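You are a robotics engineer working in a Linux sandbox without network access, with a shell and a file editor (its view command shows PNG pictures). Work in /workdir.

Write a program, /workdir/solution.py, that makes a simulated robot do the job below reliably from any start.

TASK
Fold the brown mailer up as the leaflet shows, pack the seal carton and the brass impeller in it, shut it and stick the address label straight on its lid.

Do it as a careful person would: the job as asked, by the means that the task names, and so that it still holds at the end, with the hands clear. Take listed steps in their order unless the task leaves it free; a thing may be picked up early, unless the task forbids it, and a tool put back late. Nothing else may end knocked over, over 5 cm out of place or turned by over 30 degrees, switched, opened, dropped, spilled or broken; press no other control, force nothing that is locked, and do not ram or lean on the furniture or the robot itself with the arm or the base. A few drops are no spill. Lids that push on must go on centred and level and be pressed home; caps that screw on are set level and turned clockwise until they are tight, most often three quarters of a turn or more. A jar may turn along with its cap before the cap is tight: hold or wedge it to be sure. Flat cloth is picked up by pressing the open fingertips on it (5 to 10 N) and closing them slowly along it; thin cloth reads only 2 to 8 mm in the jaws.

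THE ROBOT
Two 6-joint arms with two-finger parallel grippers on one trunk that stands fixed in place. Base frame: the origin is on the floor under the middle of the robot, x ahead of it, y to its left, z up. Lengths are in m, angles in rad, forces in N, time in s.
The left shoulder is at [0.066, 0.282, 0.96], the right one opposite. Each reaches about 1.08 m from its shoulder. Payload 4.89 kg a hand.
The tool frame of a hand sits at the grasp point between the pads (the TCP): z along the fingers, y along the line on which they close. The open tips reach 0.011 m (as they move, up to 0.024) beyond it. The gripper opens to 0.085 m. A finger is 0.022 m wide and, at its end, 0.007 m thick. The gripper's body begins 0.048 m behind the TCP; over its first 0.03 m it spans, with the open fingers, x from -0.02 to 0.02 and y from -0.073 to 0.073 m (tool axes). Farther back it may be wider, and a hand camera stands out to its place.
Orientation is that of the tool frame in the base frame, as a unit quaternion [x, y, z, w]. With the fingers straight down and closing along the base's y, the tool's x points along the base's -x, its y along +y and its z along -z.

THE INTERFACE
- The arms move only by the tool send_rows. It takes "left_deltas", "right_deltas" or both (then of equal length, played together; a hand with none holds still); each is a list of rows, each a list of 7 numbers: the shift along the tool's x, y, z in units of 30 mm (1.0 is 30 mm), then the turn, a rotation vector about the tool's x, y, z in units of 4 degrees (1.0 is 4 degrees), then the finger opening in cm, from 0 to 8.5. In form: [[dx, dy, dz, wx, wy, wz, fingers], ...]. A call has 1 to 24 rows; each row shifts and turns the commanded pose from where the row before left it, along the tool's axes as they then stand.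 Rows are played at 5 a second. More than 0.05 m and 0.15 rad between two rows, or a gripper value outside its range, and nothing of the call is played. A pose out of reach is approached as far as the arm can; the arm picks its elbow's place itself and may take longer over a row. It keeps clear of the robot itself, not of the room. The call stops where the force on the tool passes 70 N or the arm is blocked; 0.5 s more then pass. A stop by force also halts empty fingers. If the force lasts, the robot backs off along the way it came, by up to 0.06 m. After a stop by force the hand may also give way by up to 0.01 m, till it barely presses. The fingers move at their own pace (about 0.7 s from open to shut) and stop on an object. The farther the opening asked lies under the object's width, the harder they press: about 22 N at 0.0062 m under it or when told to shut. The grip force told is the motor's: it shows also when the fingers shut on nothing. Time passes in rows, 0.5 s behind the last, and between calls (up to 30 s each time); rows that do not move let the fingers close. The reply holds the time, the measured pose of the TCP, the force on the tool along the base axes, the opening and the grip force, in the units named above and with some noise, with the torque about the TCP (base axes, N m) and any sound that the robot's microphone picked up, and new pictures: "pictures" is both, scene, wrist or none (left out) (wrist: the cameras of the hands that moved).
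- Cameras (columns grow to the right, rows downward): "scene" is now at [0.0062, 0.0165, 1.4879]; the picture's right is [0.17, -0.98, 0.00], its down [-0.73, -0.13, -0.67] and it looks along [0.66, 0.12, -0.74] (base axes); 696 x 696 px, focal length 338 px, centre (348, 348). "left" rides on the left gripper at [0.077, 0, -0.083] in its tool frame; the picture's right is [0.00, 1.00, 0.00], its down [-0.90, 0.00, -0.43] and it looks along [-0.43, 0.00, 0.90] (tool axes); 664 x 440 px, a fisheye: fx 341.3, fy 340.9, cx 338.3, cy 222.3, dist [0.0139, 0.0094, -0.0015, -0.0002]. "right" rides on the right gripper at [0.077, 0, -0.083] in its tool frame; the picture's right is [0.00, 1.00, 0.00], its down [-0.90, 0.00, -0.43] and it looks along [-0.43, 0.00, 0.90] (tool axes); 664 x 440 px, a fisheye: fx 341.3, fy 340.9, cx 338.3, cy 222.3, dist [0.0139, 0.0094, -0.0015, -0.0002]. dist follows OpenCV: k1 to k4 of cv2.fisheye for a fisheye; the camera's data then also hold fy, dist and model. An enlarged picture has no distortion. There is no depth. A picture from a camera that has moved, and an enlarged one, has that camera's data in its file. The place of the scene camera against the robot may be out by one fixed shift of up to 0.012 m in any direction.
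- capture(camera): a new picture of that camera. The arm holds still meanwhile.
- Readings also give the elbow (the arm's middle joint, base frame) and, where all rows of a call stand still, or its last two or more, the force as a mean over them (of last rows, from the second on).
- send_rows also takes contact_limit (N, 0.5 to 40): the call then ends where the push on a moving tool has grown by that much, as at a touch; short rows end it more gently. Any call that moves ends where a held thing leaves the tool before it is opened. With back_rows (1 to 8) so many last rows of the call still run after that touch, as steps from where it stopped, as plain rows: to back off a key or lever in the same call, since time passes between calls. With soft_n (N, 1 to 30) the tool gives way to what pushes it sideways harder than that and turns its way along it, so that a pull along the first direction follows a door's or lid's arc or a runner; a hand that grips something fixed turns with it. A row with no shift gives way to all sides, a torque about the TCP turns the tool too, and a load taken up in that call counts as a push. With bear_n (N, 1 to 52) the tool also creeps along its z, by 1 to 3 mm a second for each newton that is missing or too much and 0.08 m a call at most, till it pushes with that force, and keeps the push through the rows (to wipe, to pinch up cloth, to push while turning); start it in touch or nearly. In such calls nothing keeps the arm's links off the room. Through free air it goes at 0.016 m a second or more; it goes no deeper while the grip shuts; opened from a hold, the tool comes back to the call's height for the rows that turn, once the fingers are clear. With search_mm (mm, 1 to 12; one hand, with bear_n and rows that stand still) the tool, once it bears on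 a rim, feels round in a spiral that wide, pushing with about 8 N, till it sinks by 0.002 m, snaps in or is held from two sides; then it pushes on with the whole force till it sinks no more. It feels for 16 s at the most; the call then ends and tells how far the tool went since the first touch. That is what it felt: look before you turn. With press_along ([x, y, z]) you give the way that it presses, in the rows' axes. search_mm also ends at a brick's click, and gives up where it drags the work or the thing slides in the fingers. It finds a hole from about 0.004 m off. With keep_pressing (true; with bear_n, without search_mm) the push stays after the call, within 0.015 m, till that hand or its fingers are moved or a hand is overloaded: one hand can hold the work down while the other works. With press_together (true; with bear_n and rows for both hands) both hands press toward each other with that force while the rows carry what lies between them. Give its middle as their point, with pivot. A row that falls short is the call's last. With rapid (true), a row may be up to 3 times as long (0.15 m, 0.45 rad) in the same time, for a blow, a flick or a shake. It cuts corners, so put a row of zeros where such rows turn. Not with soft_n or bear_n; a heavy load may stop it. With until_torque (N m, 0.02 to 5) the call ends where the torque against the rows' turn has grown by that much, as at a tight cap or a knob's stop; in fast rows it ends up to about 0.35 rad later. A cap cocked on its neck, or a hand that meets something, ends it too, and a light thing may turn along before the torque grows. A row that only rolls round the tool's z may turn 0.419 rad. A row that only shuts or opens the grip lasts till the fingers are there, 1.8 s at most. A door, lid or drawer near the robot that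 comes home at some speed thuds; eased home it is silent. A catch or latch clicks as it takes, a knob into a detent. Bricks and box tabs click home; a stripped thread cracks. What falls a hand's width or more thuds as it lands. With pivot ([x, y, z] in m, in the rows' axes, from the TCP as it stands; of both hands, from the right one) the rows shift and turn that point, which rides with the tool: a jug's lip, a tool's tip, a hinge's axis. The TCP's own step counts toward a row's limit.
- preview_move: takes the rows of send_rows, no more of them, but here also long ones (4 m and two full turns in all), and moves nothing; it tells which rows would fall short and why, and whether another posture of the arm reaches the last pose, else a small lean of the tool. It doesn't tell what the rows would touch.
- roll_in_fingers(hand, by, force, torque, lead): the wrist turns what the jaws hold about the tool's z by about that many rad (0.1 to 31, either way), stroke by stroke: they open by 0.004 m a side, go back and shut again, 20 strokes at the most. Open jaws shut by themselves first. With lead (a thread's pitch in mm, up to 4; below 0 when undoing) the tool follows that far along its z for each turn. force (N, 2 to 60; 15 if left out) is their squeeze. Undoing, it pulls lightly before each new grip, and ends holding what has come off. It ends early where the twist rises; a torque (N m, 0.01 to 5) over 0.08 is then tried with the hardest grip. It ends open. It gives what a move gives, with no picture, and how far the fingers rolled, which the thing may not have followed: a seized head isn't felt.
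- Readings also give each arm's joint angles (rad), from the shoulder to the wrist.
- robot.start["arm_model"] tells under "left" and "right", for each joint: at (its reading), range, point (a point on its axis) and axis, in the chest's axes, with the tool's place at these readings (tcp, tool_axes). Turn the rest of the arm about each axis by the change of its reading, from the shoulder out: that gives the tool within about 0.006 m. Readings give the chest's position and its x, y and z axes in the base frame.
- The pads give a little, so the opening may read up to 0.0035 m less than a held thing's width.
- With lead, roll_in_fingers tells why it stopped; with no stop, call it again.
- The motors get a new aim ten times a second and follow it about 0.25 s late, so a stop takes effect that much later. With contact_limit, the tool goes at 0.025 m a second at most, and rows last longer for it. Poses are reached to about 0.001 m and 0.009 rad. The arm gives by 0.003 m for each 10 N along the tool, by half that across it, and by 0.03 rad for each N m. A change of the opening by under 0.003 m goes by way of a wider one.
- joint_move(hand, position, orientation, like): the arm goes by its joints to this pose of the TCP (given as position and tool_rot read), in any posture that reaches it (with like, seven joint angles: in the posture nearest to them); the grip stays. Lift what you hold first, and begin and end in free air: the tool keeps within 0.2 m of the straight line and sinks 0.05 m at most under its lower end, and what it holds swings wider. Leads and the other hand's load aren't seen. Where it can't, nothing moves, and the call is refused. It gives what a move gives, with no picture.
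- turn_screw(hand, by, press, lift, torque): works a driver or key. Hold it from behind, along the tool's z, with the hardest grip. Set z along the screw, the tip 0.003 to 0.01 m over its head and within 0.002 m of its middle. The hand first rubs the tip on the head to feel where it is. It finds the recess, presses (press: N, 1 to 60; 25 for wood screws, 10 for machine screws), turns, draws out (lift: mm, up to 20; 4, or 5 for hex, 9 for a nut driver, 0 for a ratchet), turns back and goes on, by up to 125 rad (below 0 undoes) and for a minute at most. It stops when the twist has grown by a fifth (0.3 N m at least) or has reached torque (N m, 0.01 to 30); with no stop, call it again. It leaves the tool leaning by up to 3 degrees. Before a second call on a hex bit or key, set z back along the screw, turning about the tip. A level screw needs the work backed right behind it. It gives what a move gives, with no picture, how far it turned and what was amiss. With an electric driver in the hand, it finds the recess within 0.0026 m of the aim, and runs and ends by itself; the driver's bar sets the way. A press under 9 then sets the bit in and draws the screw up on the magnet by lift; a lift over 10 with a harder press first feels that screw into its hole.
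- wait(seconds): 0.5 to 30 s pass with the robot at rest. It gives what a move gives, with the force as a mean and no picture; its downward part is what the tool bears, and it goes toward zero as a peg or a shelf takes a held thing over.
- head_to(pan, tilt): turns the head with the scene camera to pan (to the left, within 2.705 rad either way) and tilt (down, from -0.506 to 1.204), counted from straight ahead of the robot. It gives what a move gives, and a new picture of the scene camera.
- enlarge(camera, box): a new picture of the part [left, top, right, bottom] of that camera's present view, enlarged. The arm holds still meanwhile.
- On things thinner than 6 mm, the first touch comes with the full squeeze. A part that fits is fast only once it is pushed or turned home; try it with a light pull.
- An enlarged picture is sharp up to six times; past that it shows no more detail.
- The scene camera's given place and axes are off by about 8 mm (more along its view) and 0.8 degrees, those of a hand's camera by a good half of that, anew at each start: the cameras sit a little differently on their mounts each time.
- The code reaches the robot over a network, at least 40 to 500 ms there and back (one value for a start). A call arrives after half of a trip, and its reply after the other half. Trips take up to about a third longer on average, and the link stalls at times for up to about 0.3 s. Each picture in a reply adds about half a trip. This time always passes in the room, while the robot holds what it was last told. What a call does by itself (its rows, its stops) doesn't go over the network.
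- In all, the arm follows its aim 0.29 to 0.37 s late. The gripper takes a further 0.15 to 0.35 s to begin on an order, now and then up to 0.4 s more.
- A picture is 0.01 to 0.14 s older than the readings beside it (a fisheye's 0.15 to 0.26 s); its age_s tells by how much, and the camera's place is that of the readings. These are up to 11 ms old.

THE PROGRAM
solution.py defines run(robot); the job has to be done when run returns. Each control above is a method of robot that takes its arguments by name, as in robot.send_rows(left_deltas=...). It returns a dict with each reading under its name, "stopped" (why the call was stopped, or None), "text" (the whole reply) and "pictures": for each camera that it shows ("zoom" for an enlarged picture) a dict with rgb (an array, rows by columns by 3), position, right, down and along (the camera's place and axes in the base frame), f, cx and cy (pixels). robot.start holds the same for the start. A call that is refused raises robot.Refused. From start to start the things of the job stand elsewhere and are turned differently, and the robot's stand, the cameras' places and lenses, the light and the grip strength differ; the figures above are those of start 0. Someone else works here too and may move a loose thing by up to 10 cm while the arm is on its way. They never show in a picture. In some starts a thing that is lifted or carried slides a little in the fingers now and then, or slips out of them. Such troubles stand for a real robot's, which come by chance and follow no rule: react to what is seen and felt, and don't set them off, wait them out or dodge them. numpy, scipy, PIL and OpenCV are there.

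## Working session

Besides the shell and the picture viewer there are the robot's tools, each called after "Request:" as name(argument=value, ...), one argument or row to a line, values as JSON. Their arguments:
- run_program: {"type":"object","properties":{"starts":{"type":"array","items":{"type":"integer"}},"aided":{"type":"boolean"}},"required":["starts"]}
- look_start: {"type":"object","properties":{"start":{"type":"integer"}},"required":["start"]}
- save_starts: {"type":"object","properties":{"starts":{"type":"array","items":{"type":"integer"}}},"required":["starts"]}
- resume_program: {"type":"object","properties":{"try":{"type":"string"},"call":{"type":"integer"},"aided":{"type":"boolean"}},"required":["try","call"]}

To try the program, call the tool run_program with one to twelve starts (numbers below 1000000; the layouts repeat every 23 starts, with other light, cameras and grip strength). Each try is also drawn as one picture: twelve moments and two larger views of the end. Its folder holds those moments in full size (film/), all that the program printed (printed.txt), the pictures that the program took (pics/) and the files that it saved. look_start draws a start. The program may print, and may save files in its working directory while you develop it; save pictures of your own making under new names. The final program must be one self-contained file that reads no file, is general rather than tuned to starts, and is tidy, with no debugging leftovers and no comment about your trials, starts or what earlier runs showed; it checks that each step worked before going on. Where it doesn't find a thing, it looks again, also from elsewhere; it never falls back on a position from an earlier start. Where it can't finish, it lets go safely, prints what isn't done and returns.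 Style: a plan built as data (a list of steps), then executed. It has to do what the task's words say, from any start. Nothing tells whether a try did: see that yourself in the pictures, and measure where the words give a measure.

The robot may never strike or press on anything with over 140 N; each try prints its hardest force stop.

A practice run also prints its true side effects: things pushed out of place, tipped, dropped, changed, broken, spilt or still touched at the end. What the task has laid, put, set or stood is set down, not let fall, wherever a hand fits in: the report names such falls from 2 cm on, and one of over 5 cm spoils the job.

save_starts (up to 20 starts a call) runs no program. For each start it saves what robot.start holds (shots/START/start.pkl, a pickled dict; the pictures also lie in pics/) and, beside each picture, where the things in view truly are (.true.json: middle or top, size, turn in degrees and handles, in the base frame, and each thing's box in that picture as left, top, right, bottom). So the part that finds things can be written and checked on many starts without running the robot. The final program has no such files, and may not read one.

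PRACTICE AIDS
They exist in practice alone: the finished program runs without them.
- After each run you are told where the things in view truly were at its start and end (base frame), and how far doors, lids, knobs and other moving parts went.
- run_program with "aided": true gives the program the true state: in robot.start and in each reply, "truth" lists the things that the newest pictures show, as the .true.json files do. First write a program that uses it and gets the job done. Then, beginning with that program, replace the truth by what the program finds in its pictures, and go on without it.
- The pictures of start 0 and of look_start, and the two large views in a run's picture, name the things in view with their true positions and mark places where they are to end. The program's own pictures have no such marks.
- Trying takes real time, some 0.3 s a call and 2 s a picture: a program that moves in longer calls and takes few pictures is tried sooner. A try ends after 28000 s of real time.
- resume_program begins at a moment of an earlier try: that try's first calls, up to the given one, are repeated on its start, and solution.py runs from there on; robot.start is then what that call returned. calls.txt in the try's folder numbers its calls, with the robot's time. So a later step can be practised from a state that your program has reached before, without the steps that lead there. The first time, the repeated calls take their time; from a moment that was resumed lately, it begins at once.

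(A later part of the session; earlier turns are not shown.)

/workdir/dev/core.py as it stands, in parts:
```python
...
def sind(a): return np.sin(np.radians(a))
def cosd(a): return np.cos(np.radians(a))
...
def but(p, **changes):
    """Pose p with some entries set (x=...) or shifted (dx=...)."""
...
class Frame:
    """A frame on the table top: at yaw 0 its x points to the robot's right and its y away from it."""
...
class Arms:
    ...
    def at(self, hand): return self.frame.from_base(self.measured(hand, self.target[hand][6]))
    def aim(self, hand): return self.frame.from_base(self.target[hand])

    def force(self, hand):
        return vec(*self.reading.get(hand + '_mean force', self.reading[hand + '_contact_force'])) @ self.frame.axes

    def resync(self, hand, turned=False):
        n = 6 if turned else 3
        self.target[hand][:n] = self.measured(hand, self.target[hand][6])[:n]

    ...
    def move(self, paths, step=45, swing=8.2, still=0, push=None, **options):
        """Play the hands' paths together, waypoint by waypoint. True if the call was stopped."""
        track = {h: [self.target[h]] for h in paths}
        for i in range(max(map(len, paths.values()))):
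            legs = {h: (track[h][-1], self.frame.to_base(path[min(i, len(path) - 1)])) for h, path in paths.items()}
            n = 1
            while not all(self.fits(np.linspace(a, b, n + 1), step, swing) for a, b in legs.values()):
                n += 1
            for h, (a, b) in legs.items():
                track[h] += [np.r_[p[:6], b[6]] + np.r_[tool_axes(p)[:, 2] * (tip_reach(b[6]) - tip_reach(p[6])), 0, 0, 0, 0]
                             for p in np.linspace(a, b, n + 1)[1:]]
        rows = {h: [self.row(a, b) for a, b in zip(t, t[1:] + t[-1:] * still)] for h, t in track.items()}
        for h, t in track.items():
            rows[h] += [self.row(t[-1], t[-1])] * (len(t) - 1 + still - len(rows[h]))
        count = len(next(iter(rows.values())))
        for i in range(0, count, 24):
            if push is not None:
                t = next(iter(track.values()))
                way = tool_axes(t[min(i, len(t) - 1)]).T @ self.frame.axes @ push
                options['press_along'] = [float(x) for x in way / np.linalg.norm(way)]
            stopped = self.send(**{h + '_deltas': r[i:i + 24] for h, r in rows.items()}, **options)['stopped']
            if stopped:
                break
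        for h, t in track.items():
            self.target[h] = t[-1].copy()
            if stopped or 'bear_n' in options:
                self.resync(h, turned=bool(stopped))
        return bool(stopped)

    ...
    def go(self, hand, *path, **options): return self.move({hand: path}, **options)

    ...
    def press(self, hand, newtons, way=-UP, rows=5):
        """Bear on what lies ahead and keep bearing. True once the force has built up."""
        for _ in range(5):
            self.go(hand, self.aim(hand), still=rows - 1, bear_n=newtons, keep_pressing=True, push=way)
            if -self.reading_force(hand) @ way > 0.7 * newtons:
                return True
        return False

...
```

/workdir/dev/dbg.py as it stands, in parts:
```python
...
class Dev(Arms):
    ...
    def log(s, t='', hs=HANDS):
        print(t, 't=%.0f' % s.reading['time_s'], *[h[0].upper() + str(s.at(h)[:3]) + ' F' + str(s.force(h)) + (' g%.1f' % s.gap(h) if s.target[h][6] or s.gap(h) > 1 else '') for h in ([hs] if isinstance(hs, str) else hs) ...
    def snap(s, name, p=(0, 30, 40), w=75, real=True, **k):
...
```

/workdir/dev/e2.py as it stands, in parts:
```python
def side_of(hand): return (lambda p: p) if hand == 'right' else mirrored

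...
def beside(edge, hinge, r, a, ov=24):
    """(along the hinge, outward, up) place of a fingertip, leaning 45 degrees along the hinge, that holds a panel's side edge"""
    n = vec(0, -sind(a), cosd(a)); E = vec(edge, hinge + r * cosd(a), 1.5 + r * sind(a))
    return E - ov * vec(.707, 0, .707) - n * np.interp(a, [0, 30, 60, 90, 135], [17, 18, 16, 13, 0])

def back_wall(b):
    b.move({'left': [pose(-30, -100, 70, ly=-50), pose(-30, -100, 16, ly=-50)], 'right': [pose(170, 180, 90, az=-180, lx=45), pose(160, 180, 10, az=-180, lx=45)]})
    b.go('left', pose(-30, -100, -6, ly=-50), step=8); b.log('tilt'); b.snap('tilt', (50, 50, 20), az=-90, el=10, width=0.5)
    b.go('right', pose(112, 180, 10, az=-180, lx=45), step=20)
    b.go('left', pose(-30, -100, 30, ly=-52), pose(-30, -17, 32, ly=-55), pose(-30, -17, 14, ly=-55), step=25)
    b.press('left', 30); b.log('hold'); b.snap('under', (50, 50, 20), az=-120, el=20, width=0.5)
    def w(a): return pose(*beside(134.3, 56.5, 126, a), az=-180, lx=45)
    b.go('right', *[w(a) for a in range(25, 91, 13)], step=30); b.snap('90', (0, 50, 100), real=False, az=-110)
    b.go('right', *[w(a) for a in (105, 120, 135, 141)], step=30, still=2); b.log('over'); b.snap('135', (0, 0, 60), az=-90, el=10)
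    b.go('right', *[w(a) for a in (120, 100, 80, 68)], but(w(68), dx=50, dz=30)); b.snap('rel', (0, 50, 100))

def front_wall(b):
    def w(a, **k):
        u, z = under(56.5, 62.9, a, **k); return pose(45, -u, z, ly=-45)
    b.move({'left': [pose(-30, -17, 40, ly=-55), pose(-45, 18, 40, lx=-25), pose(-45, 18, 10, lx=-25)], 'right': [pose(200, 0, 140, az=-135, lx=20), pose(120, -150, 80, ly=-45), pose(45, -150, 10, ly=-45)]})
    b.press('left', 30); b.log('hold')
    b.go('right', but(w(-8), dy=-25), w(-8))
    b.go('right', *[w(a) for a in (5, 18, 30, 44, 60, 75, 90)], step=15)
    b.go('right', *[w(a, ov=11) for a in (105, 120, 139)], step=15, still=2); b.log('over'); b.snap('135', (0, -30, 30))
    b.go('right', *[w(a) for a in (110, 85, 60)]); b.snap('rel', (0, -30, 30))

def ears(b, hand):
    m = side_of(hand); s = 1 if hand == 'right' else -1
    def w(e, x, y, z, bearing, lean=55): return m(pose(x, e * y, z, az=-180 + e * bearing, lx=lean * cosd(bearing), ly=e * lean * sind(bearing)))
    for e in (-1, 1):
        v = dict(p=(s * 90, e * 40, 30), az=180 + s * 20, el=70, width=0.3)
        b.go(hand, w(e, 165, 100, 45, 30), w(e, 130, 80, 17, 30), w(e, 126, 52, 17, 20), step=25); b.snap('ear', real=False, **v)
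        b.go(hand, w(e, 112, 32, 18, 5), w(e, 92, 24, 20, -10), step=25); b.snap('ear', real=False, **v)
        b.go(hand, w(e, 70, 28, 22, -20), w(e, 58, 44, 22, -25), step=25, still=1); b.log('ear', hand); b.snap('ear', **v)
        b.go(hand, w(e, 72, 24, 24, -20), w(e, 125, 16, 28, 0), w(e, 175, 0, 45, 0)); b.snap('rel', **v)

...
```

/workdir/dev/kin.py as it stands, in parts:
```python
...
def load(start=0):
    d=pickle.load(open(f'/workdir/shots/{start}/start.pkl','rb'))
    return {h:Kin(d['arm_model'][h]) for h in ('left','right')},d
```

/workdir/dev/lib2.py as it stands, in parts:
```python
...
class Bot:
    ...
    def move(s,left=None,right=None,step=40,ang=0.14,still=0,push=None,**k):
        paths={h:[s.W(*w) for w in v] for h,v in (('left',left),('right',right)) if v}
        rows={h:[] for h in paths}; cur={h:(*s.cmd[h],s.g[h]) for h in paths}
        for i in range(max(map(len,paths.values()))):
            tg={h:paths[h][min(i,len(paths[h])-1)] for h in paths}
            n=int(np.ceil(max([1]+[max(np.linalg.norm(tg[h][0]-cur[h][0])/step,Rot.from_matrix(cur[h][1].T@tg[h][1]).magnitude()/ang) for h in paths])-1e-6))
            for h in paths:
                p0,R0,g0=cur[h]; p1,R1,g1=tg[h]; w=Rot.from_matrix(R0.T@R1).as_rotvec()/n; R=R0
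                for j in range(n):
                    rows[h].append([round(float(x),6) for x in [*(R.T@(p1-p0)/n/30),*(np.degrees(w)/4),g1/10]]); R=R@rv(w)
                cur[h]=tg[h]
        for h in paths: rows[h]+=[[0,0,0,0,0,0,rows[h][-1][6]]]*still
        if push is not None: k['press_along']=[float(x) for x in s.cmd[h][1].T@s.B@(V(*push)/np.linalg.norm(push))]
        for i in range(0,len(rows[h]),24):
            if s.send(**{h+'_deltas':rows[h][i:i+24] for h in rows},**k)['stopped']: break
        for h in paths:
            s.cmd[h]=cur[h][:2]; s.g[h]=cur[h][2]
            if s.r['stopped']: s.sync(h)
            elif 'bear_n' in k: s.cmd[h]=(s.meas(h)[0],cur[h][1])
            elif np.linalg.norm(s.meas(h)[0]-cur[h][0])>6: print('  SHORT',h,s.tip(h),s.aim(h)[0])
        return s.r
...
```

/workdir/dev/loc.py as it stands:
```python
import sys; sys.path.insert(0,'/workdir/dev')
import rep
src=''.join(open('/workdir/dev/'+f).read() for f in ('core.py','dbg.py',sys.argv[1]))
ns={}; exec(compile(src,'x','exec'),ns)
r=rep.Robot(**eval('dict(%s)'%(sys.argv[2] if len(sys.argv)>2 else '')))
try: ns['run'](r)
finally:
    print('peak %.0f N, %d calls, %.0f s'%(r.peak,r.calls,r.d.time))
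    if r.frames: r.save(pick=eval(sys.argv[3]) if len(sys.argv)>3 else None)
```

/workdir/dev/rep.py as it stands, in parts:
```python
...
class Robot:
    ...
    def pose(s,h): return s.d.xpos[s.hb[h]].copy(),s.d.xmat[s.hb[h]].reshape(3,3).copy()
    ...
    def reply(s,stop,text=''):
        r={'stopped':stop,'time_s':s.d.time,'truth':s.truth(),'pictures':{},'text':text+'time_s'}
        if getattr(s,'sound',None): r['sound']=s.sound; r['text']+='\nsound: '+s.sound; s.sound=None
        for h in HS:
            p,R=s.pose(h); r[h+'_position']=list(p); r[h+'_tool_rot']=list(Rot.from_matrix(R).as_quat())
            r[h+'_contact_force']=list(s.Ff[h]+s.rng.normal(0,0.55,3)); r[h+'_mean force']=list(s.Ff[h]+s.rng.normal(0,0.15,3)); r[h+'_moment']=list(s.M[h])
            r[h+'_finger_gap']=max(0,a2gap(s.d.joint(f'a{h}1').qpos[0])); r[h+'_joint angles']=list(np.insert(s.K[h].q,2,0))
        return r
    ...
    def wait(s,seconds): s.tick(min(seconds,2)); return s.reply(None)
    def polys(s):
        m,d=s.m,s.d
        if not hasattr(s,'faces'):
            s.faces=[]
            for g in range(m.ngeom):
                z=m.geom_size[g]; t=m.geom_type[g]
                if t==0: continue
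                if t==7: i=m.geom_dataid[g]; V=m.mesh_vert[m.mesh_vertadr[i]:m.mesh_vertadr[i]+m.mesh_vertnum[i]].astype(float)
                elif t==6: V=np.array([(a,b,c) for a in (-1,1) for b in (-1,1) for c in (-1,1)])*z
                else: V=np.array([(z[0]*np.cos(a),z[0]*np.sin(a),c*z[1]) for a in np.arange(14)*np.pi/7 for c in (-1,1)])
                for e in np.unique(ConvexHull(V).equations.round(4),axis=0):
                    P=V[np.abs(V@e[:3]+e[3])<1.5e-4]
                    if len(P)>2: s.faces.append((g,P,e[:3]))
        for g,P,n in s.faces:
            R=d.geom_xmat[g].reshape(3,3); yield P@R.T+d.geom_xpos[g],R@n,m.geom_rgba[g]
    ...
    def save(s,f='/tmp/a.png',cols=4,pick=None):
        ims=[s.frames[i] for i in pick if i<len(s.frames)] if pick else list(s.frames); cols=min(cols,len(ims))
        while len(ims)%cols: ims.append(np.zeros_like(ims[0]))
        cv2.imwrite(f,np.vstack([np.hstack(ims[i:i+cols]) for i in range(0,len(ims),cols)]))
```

View /tmp/a.png

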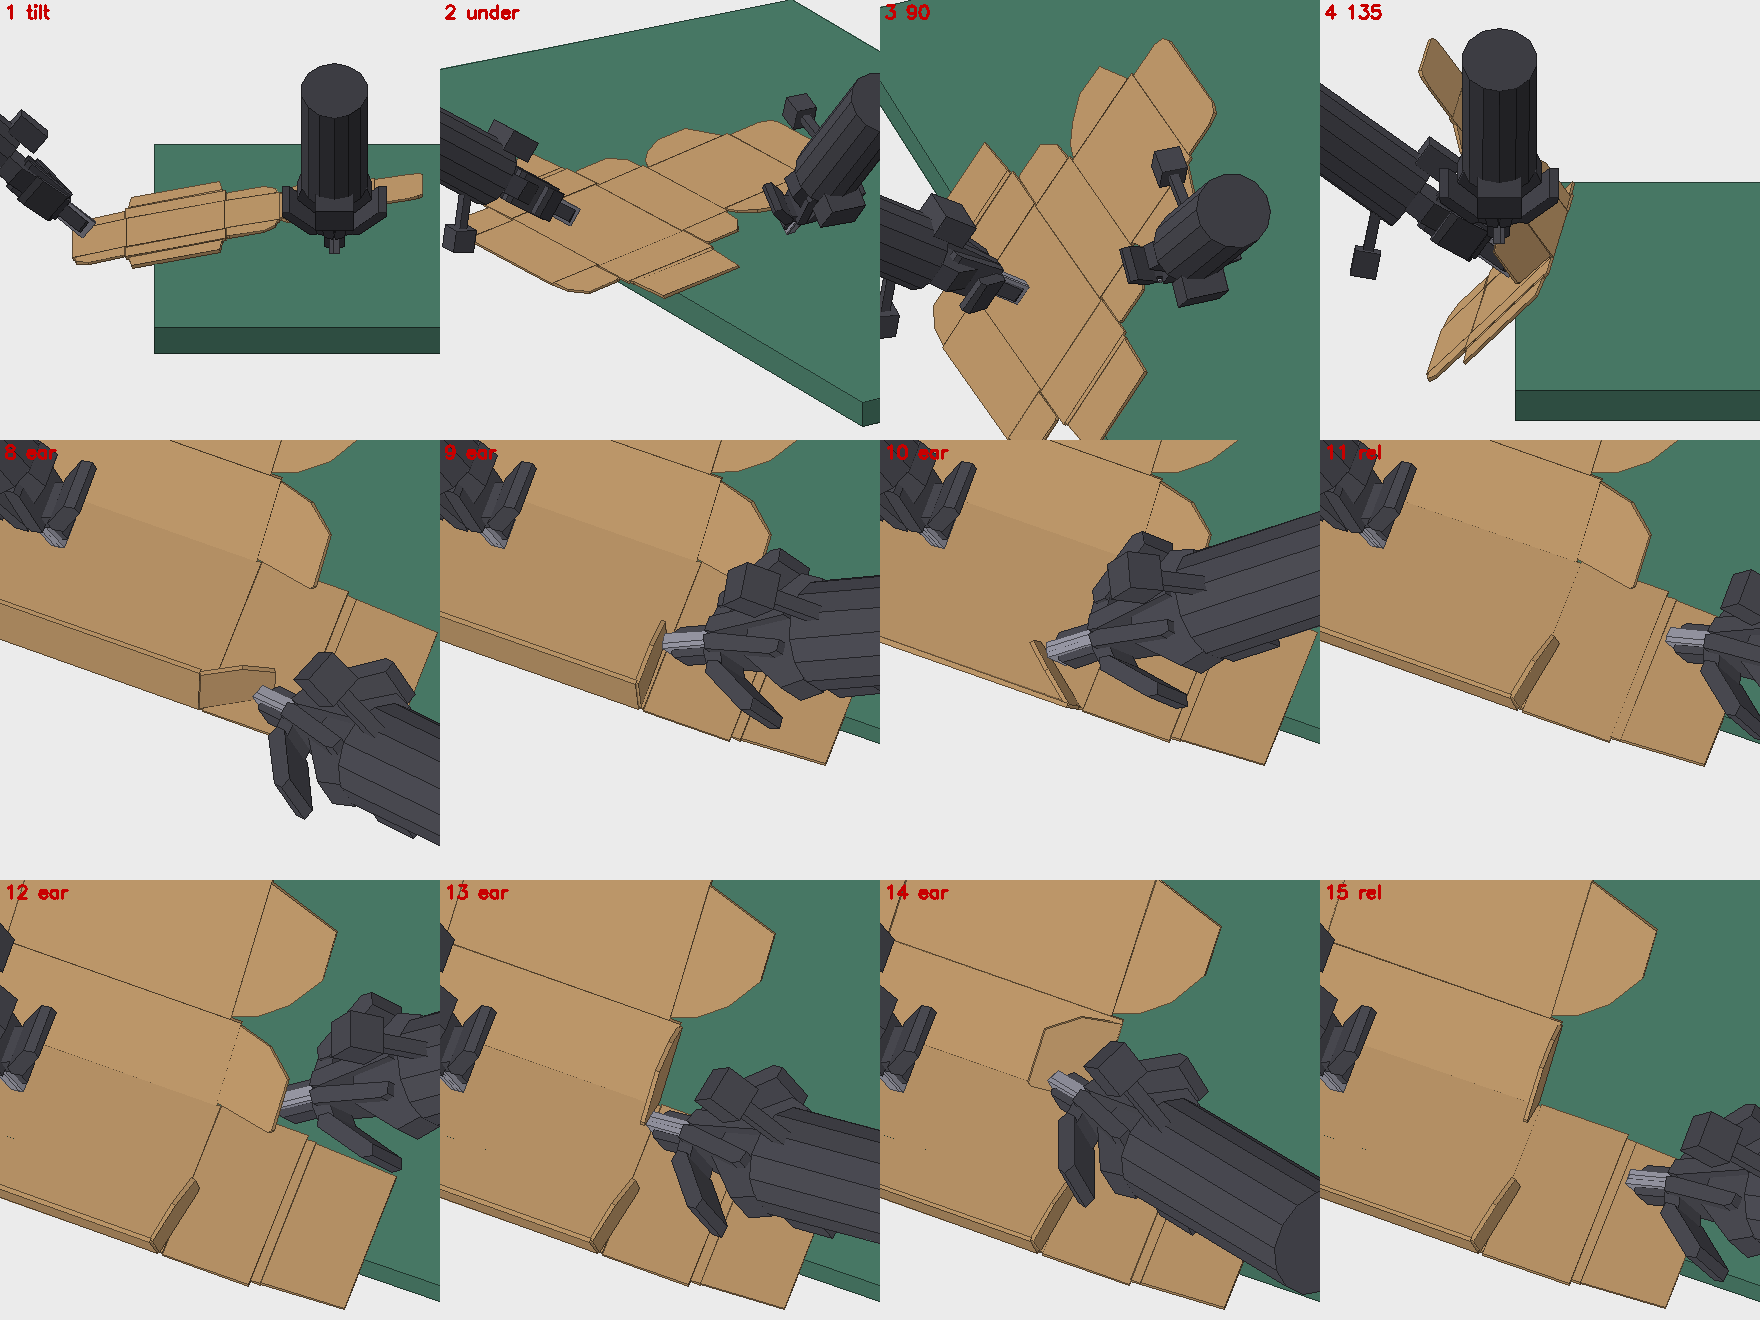

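```bash
cd /workdir/dev; python3 - <<'E'
s=open('e2.py').read()
s=s.replace("pose(-30, -17, 32, ly=-55), pose(-30, -17, 14, ly=-55)","pose(-30, 3, 36, ly=-62), pose(-30, 3, 16, ly=-62)").replace("pose(-30, -17, 40, ly=-55)","pose(-30, 0, 30, ly=-55)")
s=s[:s.index('def run')]+'''
def side_wall(b, hand):
    m = side_of(hand); s = 1 if hand == 'right' else -1
    v = dict(p=(s * 100, 0, 50), az=180, el=25, width=0.3)
    def w(a, ov):
        along, u, z = beside(52, 93.2, 104, a, ov); return m(pose(u, -along, z, ly=-45))
    def die(x, z, lean, gap, y=0, ly=0):
        return m(pose(x + (gap / 2 + 3.5) * cosd(lean), y, z - (gap / 2 + 3.5) * sind(lean), lx=lean, ly=ly, gap=gap))
    b.go(hand, m(pose(200, -90, 40, ly=-45)), but(w(-3, 8), dy=-30), w(-3, 8)); b.snap('ready', real=False, **v)
    b.go(hand, w(12, 9), w(25, 22), *[w(a, 26) for a in (40, 55, 70, 85)], step=20); b.snap('85', **v)
    b.go(hand, die(104, 98, 10, 50, -22, -30), step=15, still=2); b.snap('open', real=False, **v)
    b.go(hand, die(78, 98, 20, 50, -5, -10), step=15); b.snap('b', real=False, **v)
    b.go(hand, die(52, 80, 18, 50), step=15); b.snap('c', real=False, **v)
    b.go(hand, die(44, 62, 12, 50), step=15); b.log('d', hand); b.snap('d', **v)
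    b.go(hand, die(44, 36, 3, 50), step=10); b.log('e', hand); b.snap('e', **v)
    b.go(hand, die(69, 32, 0, 24), step=6); b.go(hand, die(69, 14, 0, 24), step=10); b.log('f', hand); b.snap('f', **v)
    b.go(hand, m(pose(89.8, 0, 14)), still=4); b.log('pinch', hand); b.snap('pinch', **v)

def run(robot):
    b = Dev(robot); b.frame = Frame(627, 90)
    back_wall(b); front_wall(b)
    b.go('right', pose(130, -120, 60, az=-135, lx=30, ly=-30))
    ears(b, 'right')
    b.move({'left': [pose(-45, 18, 40, lx=-25), pose(-110, 0, 90, az=-45, lx=-40), pose(-175, -60, 70, az=0, lx=-50)], 'right': [pose(170, 0, 80, az=-135, lx=40), pose(110, 0, 90, lx=25), pose(35, 5, 60, lx=25), pose(35, 5, 10, lx=25)]})
    b.press('right', 30); b.log('hold')
    ears(b, 'left')
    side_wall(b, 'left')
    b.go('left', pose(-89.8, 0, 14, gap=24), still=2); b.go('left', pose(-89.8, 0, 90, gap=24)); b.snap('done')
'''
open('e2.py','w').write(s)
E
time python3 loc.py e2.py "o=(0.627,0.09),yaw=-90,mu_pad=0.6" "[3,4,14,22,23,24,25,26,27,28,29,30,31,32]"
```

```text
tilt t=5 L[-30.5 -99.6  -5.1] F[ 0.1 -0.1  0.4] R[160.5 179.5  10.5] F[-0.   0.1  0.1] 
   #1 c2 tilt @[ 0. -1.  7.] 0/11 FW=-2
hold t=10 L[-30.6   2.9  12.6] F[-0.4  6.  40.8] R[112.7 179.8  10.1] F[ 1.3  1.3 -1.9] 
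   #2 c5 under @[-3. -0.  2.] 2/0 BW=11 Lid=6 RLW=10
   #3 c6 90 @[-4. -1.  2.] 2/0 BW=78 Lid=6 RLW=26
over t=15 L[-30.2   0.9  12.6] F[ 1.2 -0.8 39.7] R[117.6 -40.8  65.2] F[2.7 0.3 2.8] 
   #4 c7 135 @[-3. -3.  2.] 0/0 BW=129 LBE=-2 Lid=10 RBE=-2 RLW=38
   #5 c8 rel @[-3. -3.  2.] -0/0 BW=67 RLW=16
hold t=24 L[-44.8  17.7   4.9] F[ 1.6  0.1 35.2] R[  45.5 -149.5   10.5] F[ 0.3 -0.1 -0.2] 
over t=29 L[-45.1  18.2   4.9] F[ 0.1  3.  34.4] R[ 45.3 -29.5  32.8] F[-0.9 -9.4 11.2] 
   #6 c13 135 @[-4. -2.  2.] 1/0 BW=68 FW=134 LFE=-6 RFE=-6 RLW=16
   #7 c14 rel @[-4. -2.  1.] 1/0 BW=68 FW=75 RLW=16
   #8 c16 ear @[-4. -2.  2.] 1/0 BW=68 FW=93 RFE=16 RLW=16
   #9 c17 ear @[-4. -1.  1.] 1/0 BW=69 FW=79 RFE=93 RLW=16
ear t=40 R[ 58.8 -43.2  21.9] F[0.5 1.  1.3] 
   #10 c18 ear @[-4. -2.  2.] 1/0 BW=69 FW=66 RFE=153 RLW=16
   #11 c19 rel @[-4. -2.  2.] 1/0 BW=68 FW=74 RFE=85 RLW=16
   #12 c20 ear @[-4. -2.  2.] 1/0 BW=77 FW=74 RBE=25 RFE=85 RLW=16
   #13 c21 ear @[-4. -2.  2.] 1/0 BW=77 FW=74 RBE=91 RFE=85 RLW=16
ear t=47 R[58.9 43.2 21.9] F[ 0.6 -0.9  1.2] 
   #14 c22 ear @[-4. -2.  2.] 1/0 BW=61 FW=74 RBE=150 RFE=89 RLW=16
   #15 c23 rel @[-4. -2.  2.] 1/0 BW=68 FW=74 RBE=84 RFE=85 RLW=16
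hold t=56 L[-174.1  -59.    61.1] F[ 0.1  0.  -0.2] R[36.3  4.6  4.8] F[-1.9  0.2 34.1] 
   #16 c26 ear @[-2.  3.  1.] -2/0 BW=60 FW=78 LFE=14 RBE=73 RFE=80 RLW=16
   #17 c27 ear @[ 7. 16.  2.] -13/0 BW=53 FW=90 LFE=41 RBE=68 RFE=79 RLW=16
ear t=61 L[-64.4 -41.7  14. ] F[-24.9   2.1   2.6] 
   #18 c28 ear @[19. 16.  1.] -12/0 BW=61 FW=90 LFE=91 RBE=78 RFE=78 RLW=16
   #19 c29 rel @[18. 20.  2.] -15/0 BW=58 FW=74 LFE=48 RBE=79 RFE=85 RLW=16
   #20 c30 ear @[18. 20.  2.] -15/0 BW=58 FW=74 LFE=48 RBE=78 RFE=85 RLW=16
   #21 c31 ear @[18. 15.  1.] -11/0 BW=65 FW=78 LFE=75 RBE=80 RFE=85 RLW=16
ear t=69 L[-58.5  43.9  12.3] F[-1.3  0.2  0.4] 
   #22 c32 ear @[18. 15.  2.] -10/0 BW=65 FW=78 LFE=97 RBE=80 RFE=84 RLW=16
   #23 c33 rel @[18. 15.  2.] -10/0 BW=64 FW=73 LFE=52 RBE=80 RFE=85 RLW=16
   #24 c34 ready @[17. 15.  1.] -10/0 BW=64 FW=74 LFE=52 RBE=80 RFE=85 RLW=16
   #25 c35 85 @[17. 15.  1.] -10/0 BW=64 FW=74 LFE=52 RBE=80 RFE=85 RLW=16
   #26 c36 open @[17. 15.  1.] -10/0 BW=64 FW=74 LFE=52 RBE=80 RFE=85 RLW=16
   #27 c37 b @[17. 15.  1.] -10/0 BW=63 FW=74 LFE=52 RBE=80 RFE=85 RLW=16
   #28 c38 c @[17. 15.  1.] -10/0 BW=64 FW=75 LFE=54 RBE=80 RFE=85 RLW=16
d t=84 L[-72.2  -0.   47.5] F[-0.1 -0.  -0. ] g50.1 
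   #29 c39 d @[17. 15.  1.] -10/0 BW=63 FW=77 LFE=64 RBE=80 RFE=85 RLW=16
  ARMS CLOSE 0.027
e t=85 L[-72.6  -0.   25.9] F[-0.1  0.1 -0.1] g50.1 
   #30 c40 e @[17. 15.  2.] -10/0 BW=63 FW=77 LFE=62 RBE=80 RFE=85 RLW=16
f t=87 L[-83.7  -0.    5.5] F[-0.4  0.2 -0.1] g24.1 
   #31 c42 f @[17. 15.  1.] -10/0 BW=63 FW=78 LFE=66 RBE=80 RFE=85 RLW=16
pinch t=89 L[-84.6   0.3   5.1] F[18.8  1.8  0.5] g4.6 
   #32 c43 pinch @[16. 15.  2.] -10/0 BW=63 FW=77 LFE=76 RBE=80 RFE=85 RLW=16
   #33 c45 done @[16. 15.  2.] -10/0 BW=63 FW=74 LFE=52 RBE=79 RFE=85 RLW=16
peak 45 N, 45 calls, 92 s
real	0m26.958s
user	0m26.842s
sys	0m0.248s
```

```bash
cd /workdir/dev; python3 - <<'E'
s=open('core.py').read()
s=s.replace('''        track = {h: [self.target[h]] for h in paths}
''','''        for h in paths:
            if np.linalg.norm(self.force(h)) < 3.5 and np.linalg.norm((self.at(h) - self.aim(h))[:3]) > 1.5:
                self.resync(h)
        track = {h: [self.target[h]] for h in paths}
''')
open('core.py','w').write(s)
s=open('e2.py').read()
s=s.replace('''    b.go('right', *[w(a) for a in range(25, 91, 13)], step=30); b.snap('90', (0, 50, 100), real=False, az=-110)
    b.go('right', *[w(a) for a in (105, 120, 135, 141)], step=30, still=2); b.log('over'); b.snap('135', (0, 0, 60), az=-90, el=10)
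    b.go('right', *[w(a) for a in (120, 100, 80, 68)], but(w(68), dx=50, dz=30)); b.snap('rel', (0, 50, 100))
''','''    def v(a, x=60, r=48):
        return pose(x, 56.5 + r * cosd(a) + 11 * sind(a), 1.5 + r * sind(a) - 11 * cosd(a), az=-160, lx=35, ly=np.interp(a, [90, 135], [32, 0]))
    b.go('right', *[w(a) for a in range(25, 91, 13)], step=30); b.snap('90', (0, 50, 100), real=False, az=-110)
    b.go('right', v(95, 95, 100), v(95, 70, 70), v(95), step=30); b.snap('95', (0, 50, 100), real=False, az=-110)
    b.go('right', *[v(a) for a in (110, 125, 137)], step=15, still=2); b.log('over'); b.snap('135', (0, 0, 60), az=-90, el=10)
    b.move({'right': [v(110), v(85), v(60), but(v(60), x=175, dy=10, dz=10)]}); b.go('left', but(b.aim('left'), dz=25)); b.snap('rel', (0, 50, 100))
''')
s=s.replace("    b.move({'left': [pose(-45, 18, 40, lx=-25), pose(-110","    b.go('left', but(b.aim('left'), dz=25))\n    b.move({'left': [pose(-45, 18, 40, lx=-25), pose(-110")
open('e2.py','w').write(s)
E
time python3 loc.py e2.py "o=(0.627,0.09),yaw=-90,mu_pad=0.6" "[3,4,23,24,25,26,27,28,29,30,31,32]" | grep -v "ear @"
```

```text
tilt t=5 L[-30.5 -99.6  -5.1] F[ 0.1 -0.1  0.4] R[160.5 179.5  10.5] F[-0.   0.1  0.1] 
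   #1 c2 tilt @[ 0. -1.  7.] 0/11 FW=-2
hold t=10 L[-30.6   2.9  12.6] F[-0.4  6.  40.8] R[112.7 179.8  10.1] F[ 1.3  1.3 -1.9] 
   #2 c5 under @[-3. -0.  2.] 2/0 BW=11 Lid=6 RLW=10
   #3 c6 90 @[-4. -1.  2.] 2/0 BW=78 Lid=6 RLW=26
   #4 c7 95 @[-3. -2.  1.] 1/0 BW=91 RLW=13
over t=17 L[-30.2   0.6  12.6] F[ 1.5 -1.7 39.8] R[59.5 29.7 42.6] F[0.2 2.6 5.1] 
   #5 c8 135 @[-3. -4.  1.] -0/0 BW=128 RLW=11
   #6 c10 rel @[-3. -4.  2.] -0/0 BW=67 RLW=11
hold t=26 L[-45.5  18.    4.8] F[ 3.3  0.4 34.9] R[  46. -149.   11.] F[-0.2  0.2 -0. ] 
over t=32 L[-45.9  18.4   4.8] F[ 1.3  2.3 35.1] R[ 44.7 -29.5  32.6] F[ -0.9 -13.9  13.1] 
   #7 c15 135 @[-3. -2.  2.] 0/0 BW=67 FW=135 LFE=-7 RFE=-7 RLW=11
   #8 c16 rel @[-4. -2.  2.] 0/0 BW=68 FW=74 RLW=11
ear t=42 R[ 57.9 -41.9  21.1] F[0.5 1.1 1.3] 
   #12 c21 rel @[-4. -2.  2.] 1/0 BW=68 FW=74 RFE=86 RLW=11
ear t=50 R[58.  41.9 21.2] F[ 0.9 -0.7  1.4] 
   #16 c25 rel @[-5. -4.  2.] -0/0 BW=67 FW=74 RBE=86 RFE=86 RLW=11
hold t=59 L[-175.1  -59.    71.8] F[0.  0.1 0.3] R[35.8  5.   4.8] F[-1.3 -0.1 35.9] 
ear t=65 L[-57.8 -41.8  21. ] F[-0.4  0.9  0.9] 
   #20 c32 rel @[-2.  0.  2.] 0/0 BW=61 FW=73 LFE=88 RBE=76 RFE=85 RLW=11
ear t=72 L[-57.8  41.9  21.2] F[-0.5 -0.5  1.5] 
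   #24 c36 rel @[-2.  1.  2.] -0/0 BW=59 FW=74 LBE=85 LFE=88 RBE=77 RFE=85 RLW=11
   #25 c37 ready @[-2.  1.  2.] -0/0 BW=60 FW=74 LBE=84 LFE=88 RBE=76 RFE=85 RLW=11
   #26 c38 85 @[-2.  2.  1.] -1/0 BW=59 FW=75 LBE=86 LFE=88 LIW=3 LOW=83 LWT=4 RBE=76 RFE=85 RLW=11
   #27 c39 open @[-2.  1.  1.] -1/0 BW=59 FW=74 LBE=89 LFE=89 LIW=3 LOW=89 LWT=3 RBE=76 RFE=85 RLW=11
   #28 c40 b @[-2.  1.  2.] -0/0 BW=59 FW=73 LBE=104 LFE=112 LIW=8 LOW=97 LWT=9 RBE=76 RFE=85 RLW=11
   #29 c41 c @[-2.  1.  2.] -0/0 BW=59 FW=69 LBE=110 LFE=116 LIW=11 LOW=98 LWT=49 RBE=77 RFE=86 RLW=11
d t=87 L[-71.5   0.3  57.4] F[-1.2 -1.2  5.7] g50.7 
   #30 c42 d @[-2.  1.  1.] -0/0 BW=59 FW=71 LBE=110 LFE=115 LIW=37 LOW=97 LWT=55 RBE=77 RFE=86 RLW=11
  ARMS CLOSE 0.029
e t=88 L[-70.7   0.3  46.6] F[ 2.9 -1.8 41.4] g56.3 
   #31 c43 e @[-3.  3.  1.] -0/0 BW=60 FW=68 LBE=112 LFE=123 LIW=78 LOW=101 LWT=29 RBE=81 RFE=85 RLW=11
f t=91 L[-80.7   1.8  33.5] F[ 4.9  5.4 65.2] g58.1 
   #32 c45 f @[-23.  11.   1.] -1/0 BW=60 FW=69 LBE=112 LFE=122 LIW=87 LOW=101 LWT=23 RBE=85 RFE=59 RLW=11
pinch t=92 L[-92.5   0.   15.1] F[-21.   -3.1   6.8] g50.1 
   #33 c46 pinch @[-23.  12.   2.] -0/0 BW=59 FW=67 LBE=93 LFE=94 LIW=103 LOW=91 LWT=30 RBE=86 RFE=58 RLW=11
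   #34 c48 done @[-25.  14.   1.] -1/0 BW=65 FW=68 LBE=88 LFE=92 LIW=67 LOW=59 LWT=29 RBE=86 RFE=57 RLW=11
peak 59 N, 48 calls, 95 s
real	0m29.438s
user	0m29.435s
sys	0m0.125s
```

View /tmp/a.png

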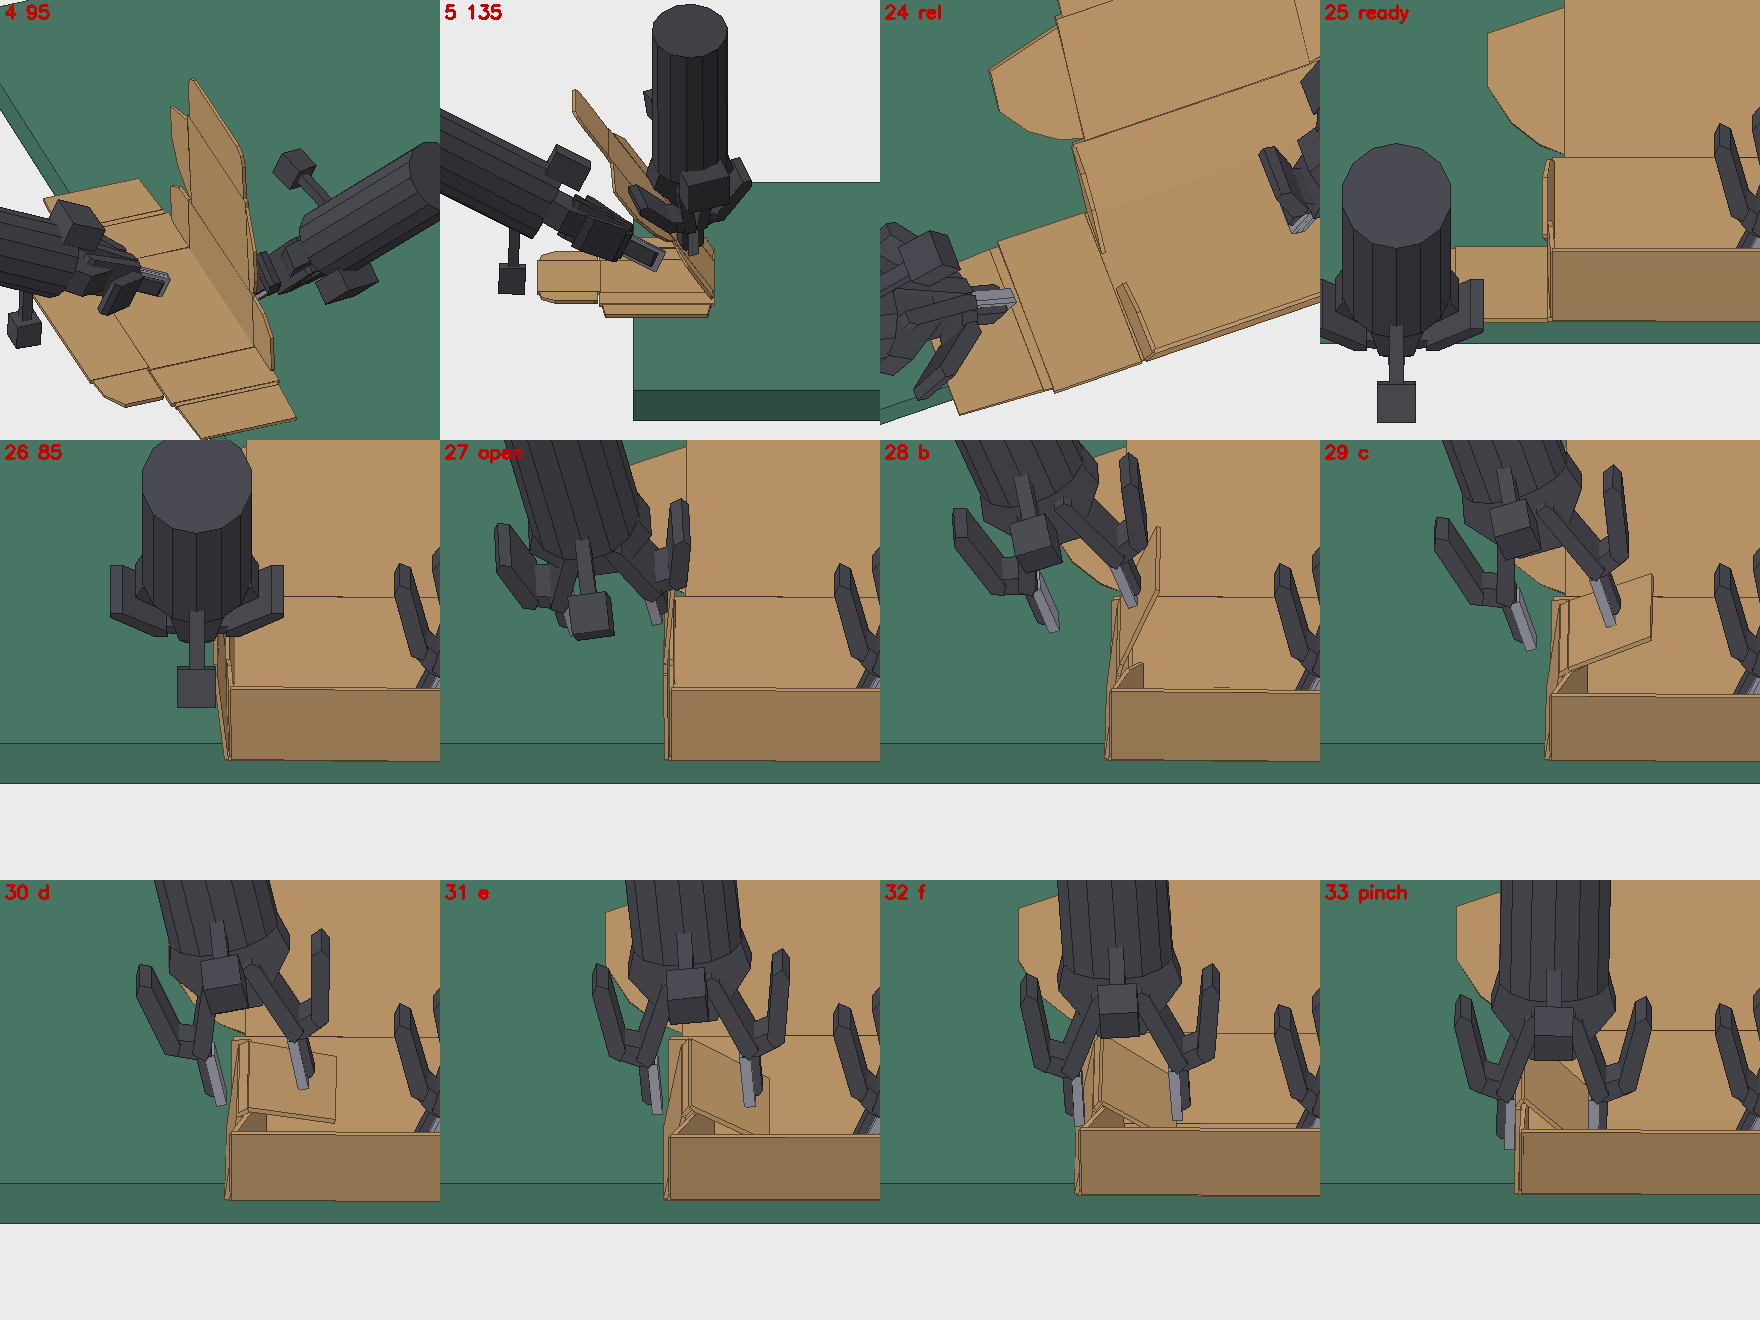

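```bash
cd /workdir/dev; python3 - <<'E'
s=open('rep.py').read()
s=s.replace("    def polys(s):",'''    def __getstate__(s): return dict(s.__dict__)
    def polys(s):''')
open('rep.py','w').write(s)
open('loc.py','w').write('''import sys,pickle,os; sys.path.insert(0,'/workdir/dev')
import rep
src=''.join(open('/workdir/dev/'+f).read() for f in ('core.py','dbg.py',sys.argv[1]))
ns={}; exec(compile(src,'x','exec'),ns)
a=sys.argv[2] if len(sys.argv)>2 else ''
if a.startswith('@'):
    r=pickle.load(open('/tmp/%s.pkl'%a[1:],'rb')); r.frames=[]; m=r.start['arm_model']; r.start=r.reply(None); r.start['arm_model']=m; r.peak=0
else: r=rep.Robot(**eval('dict(%s)'%a))
ns['ARG']=os.environ.get('A','')
try: ns['run'](r)
finally:
    print('peak %.0f N, %d calls, %.0f s'%(r.peak,r.calls,r.d.time))
    if r.frames: r.save(pick=eval(sys.argv[3]) if len(sys.argv)>3 and sys.argv[3] else None)
    if os.environ.get('SAVE'): r.frames=[]; pickle.dump(r,open('/tmp/%s.pkl'%os.environ['SAVE'],'wb'))
''')
s=open('e2.py').read()
s=s.replace("for a in (110, 125, 137)]","for a in (110, 125, 141)]")
s=s.replace("w(e, 70, 28, 22, -20), w(e, 58, 44, 22, -25)","w(e, 72, 27, 22, -20), w(e, 61, 37, 22, -25)")
i=s.index("    b.go(hand, die(104"); j=s.index("def run")
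s=s[:i]+'''    b.go(hand, die(104, 100, 10, 50, -22, -30), step=15, still=2); b.snap('open', real=False, **v)
    b.go(hand, die(78, 103, 20, 50, -5, -10), die(47, 103, 20, 50), step=15); b.snap('b', real=False, **v)
    b.go(hand, die(47, 80, 20, 50), step=10); b.snap('c', real=False, **v)
    b.go(hand, die(47, 62, 20, 50), step=10); b.log('d', hand); b.snap('d', **v)
    b.go(hand, die(44, 45, 10, 50), step=10); b.log('d', hand); b.snap('d2', **v)
    b.go(hand, die(42, 34, 3, 50), step=10); b.log('e', hand); b.snap('e', **v)
    b.go(hand, die(68, 32, 0, 24), step=6); b.go(hand, die(68, 14, 0, 24), step=10); b.log('f', hand); b.snap('f', **v)
    b.go(hand, m(pose(89.8, 0, 14)), still=4); b.log('pinch', hand); b.snap('pinch', **v)

def run(robot):
    b = Dev(robot); b.frame = Frame(627, 90)
    if ARG == 'a':
        back_wall(b); front_wall(b)
        b.go('right', pose(130, -120, 60, az=-135, lx=30, ly=-30))
        ears(b, 'right')
        b.go('left', but(b.aim('left'), dz=25))
        b.move({'left': [pose(-45, 18, 40, lx=-25), pose(-110, 0, 90, az=-45, lx=-40), pose(-175, -60, 70, az=0, lx=-50)], 'right': [pose(170, 0, 80, az=-135, lx=40), pose(110, 0, 90, lx=25), pose(38, 0, 60, lx=28), pose(38, 0, 10, lx=28)]})
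        b.press('right', 30); b.log('hold')
        ears(b, 'left')
        return
    side_wall(b, 'left')
    b.go('left', pose(-89.8, 0, 14, gap=24), still=2); b.go('left', pose(-89.8, 0, 90, gap=24)); b.snap('done')
'''
open('e2.py','w').write(s)
E
A=a SAVE=a python3 loc.py e2.py "o=(0.627,0.09),yaw=-90,mu_pad=0.6" | grep "rel\|135"; python3 loc.py e2.py @a "[3,4,5,6,7,8,9,10]"
```

```text
   #5 c8 135 @[-3. -5.  1.] -1/0 BW=129 LBE=-2 RBE=-2 RLW=11
   #6 c10 rel @[-3. -5.  2.] -1/0 BW=68 RLW=11
   #7 c15 135 @[-3. -3.  2.] 0/0 BW=68 FW=135 LFE=-7 RFE=-7 RLW=11
   #8 c16 rel @[-4. -3.  0.] 0/0 BW=73 FW=74 RLW=11
   #12 c21 rel @[-4. -2.  1.] 1/0 BW=68 FW=74 RFE=80 RLW=11
   #16 c25 rel @[-4. -3.  2.] 1/0 BW=70 FW=74 RBE=79 RFE=80 RLW=11
   #20 c32 rel @[-3. -2.  1.] 0/0 BW=64 FW=71 LFE=82 RBE=71 RFE=74 RLW=11
   #24 c36 rel @[-3. -1.  1.] -0/0 BW=63 FW=72 LBE=83 LFE=82 RBE=71 RFE=75 RLW=11
   #1 c1 ready @[-3. -1.  1.] -1/0 BW=63 FW=72 LBE=82 LFE=81 RBE=70 RFE=76 RLW=11
   #2 c2 85 @[-3.  1.  1.] -2/0 BW=62 FW=73 LBE=87 LFE=88 LIW=3 LOW=85 LWT=3 RBE=70 RFE=76 RLW=11
   #3 c3 open @[-3.  1.  1.] -2/0 BW=62 FW=73 LBE=90 LFE=90 LIW=3 LOW=90 LWT=3 RBE=70 RFE=76 RLW=11
   #4 c4 b @[-3.  1.  1.] -2/0 BW=61 FW=71 LBE=105 LFE=110 LIW=11 LOW=97 LWT=33 RBE=71 RFE=78 RLW=11
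   #5 c5 c @[-3.  1.  1.] -2/0 BW=60 FW=72 LBE=102 LFE=102 LIW=13 LOW=93 LWT=57 RBE=71 RFE=78 RLW=11
d t=88 L[-73.2  -0.4  55. ] F[ 0.3 -2.2  4.4] g51.0 
   #6 c6 d @[-2.  1.  1.] -3/0 BW=59 FW=73 LBE=99 LFE=99 LIW=37 LOW=91 LWT=60 RBE=71 RFE=77 RLW=11
d t=89 L[-71.5  -0.1  44.2] F[ 0.5 -1.1  8.7] g51.3 
   #7 c7 d2 @[-2.  1.  1.] -3/0 BW=60 FW=73 LBE=101 LFE=104 LIW=77 LOW=94 LWT=39 RBE=71 RFE=77 RLW=11
e t=90 L[-71.1   0.1  35.3] F[-5.7 -0.1  4.2] g52.7 
   #8 c8 e @[-3.  1.  2.] -2/0 BW=61 FW=73 LBE=94 LFE=94 LIW=82 LOW=90 LWT=45 RBE=72 RFE=76 RLW=11
f t=92 L[-81.7   0.   20.9] F[ 0.  -0.7 17.3] g30.3 
   #9 c10 f @[-2.  0.  1.] -2/0 BW=61 FW=73 LBE=89 LFE=89 LIW=117 LOW=89 LWT=38 RBE=74 RFE=75 RLW=11
pinch t=94 L[-90.3  -0.5  16.5] F[-11.4  -3.    3.8] g12.3 
   #10 c11 pinch @[-2. -0.  2.] -1/0 BW=61 FW=73 LBE=90 LFE=89 LIW=128 LOW=90 LWT=47 RBE=74 RFE=74 RLW=11
   #11 c13 done @[-3. -0.  2.] -1/0 BW=61 FW=71 LBE=84 LFE=83 LIW=72 LOW=53 LWT=31 RBE=73 RFE=75 RLW=11
peak 38 N, 49 calls, 97 s
```

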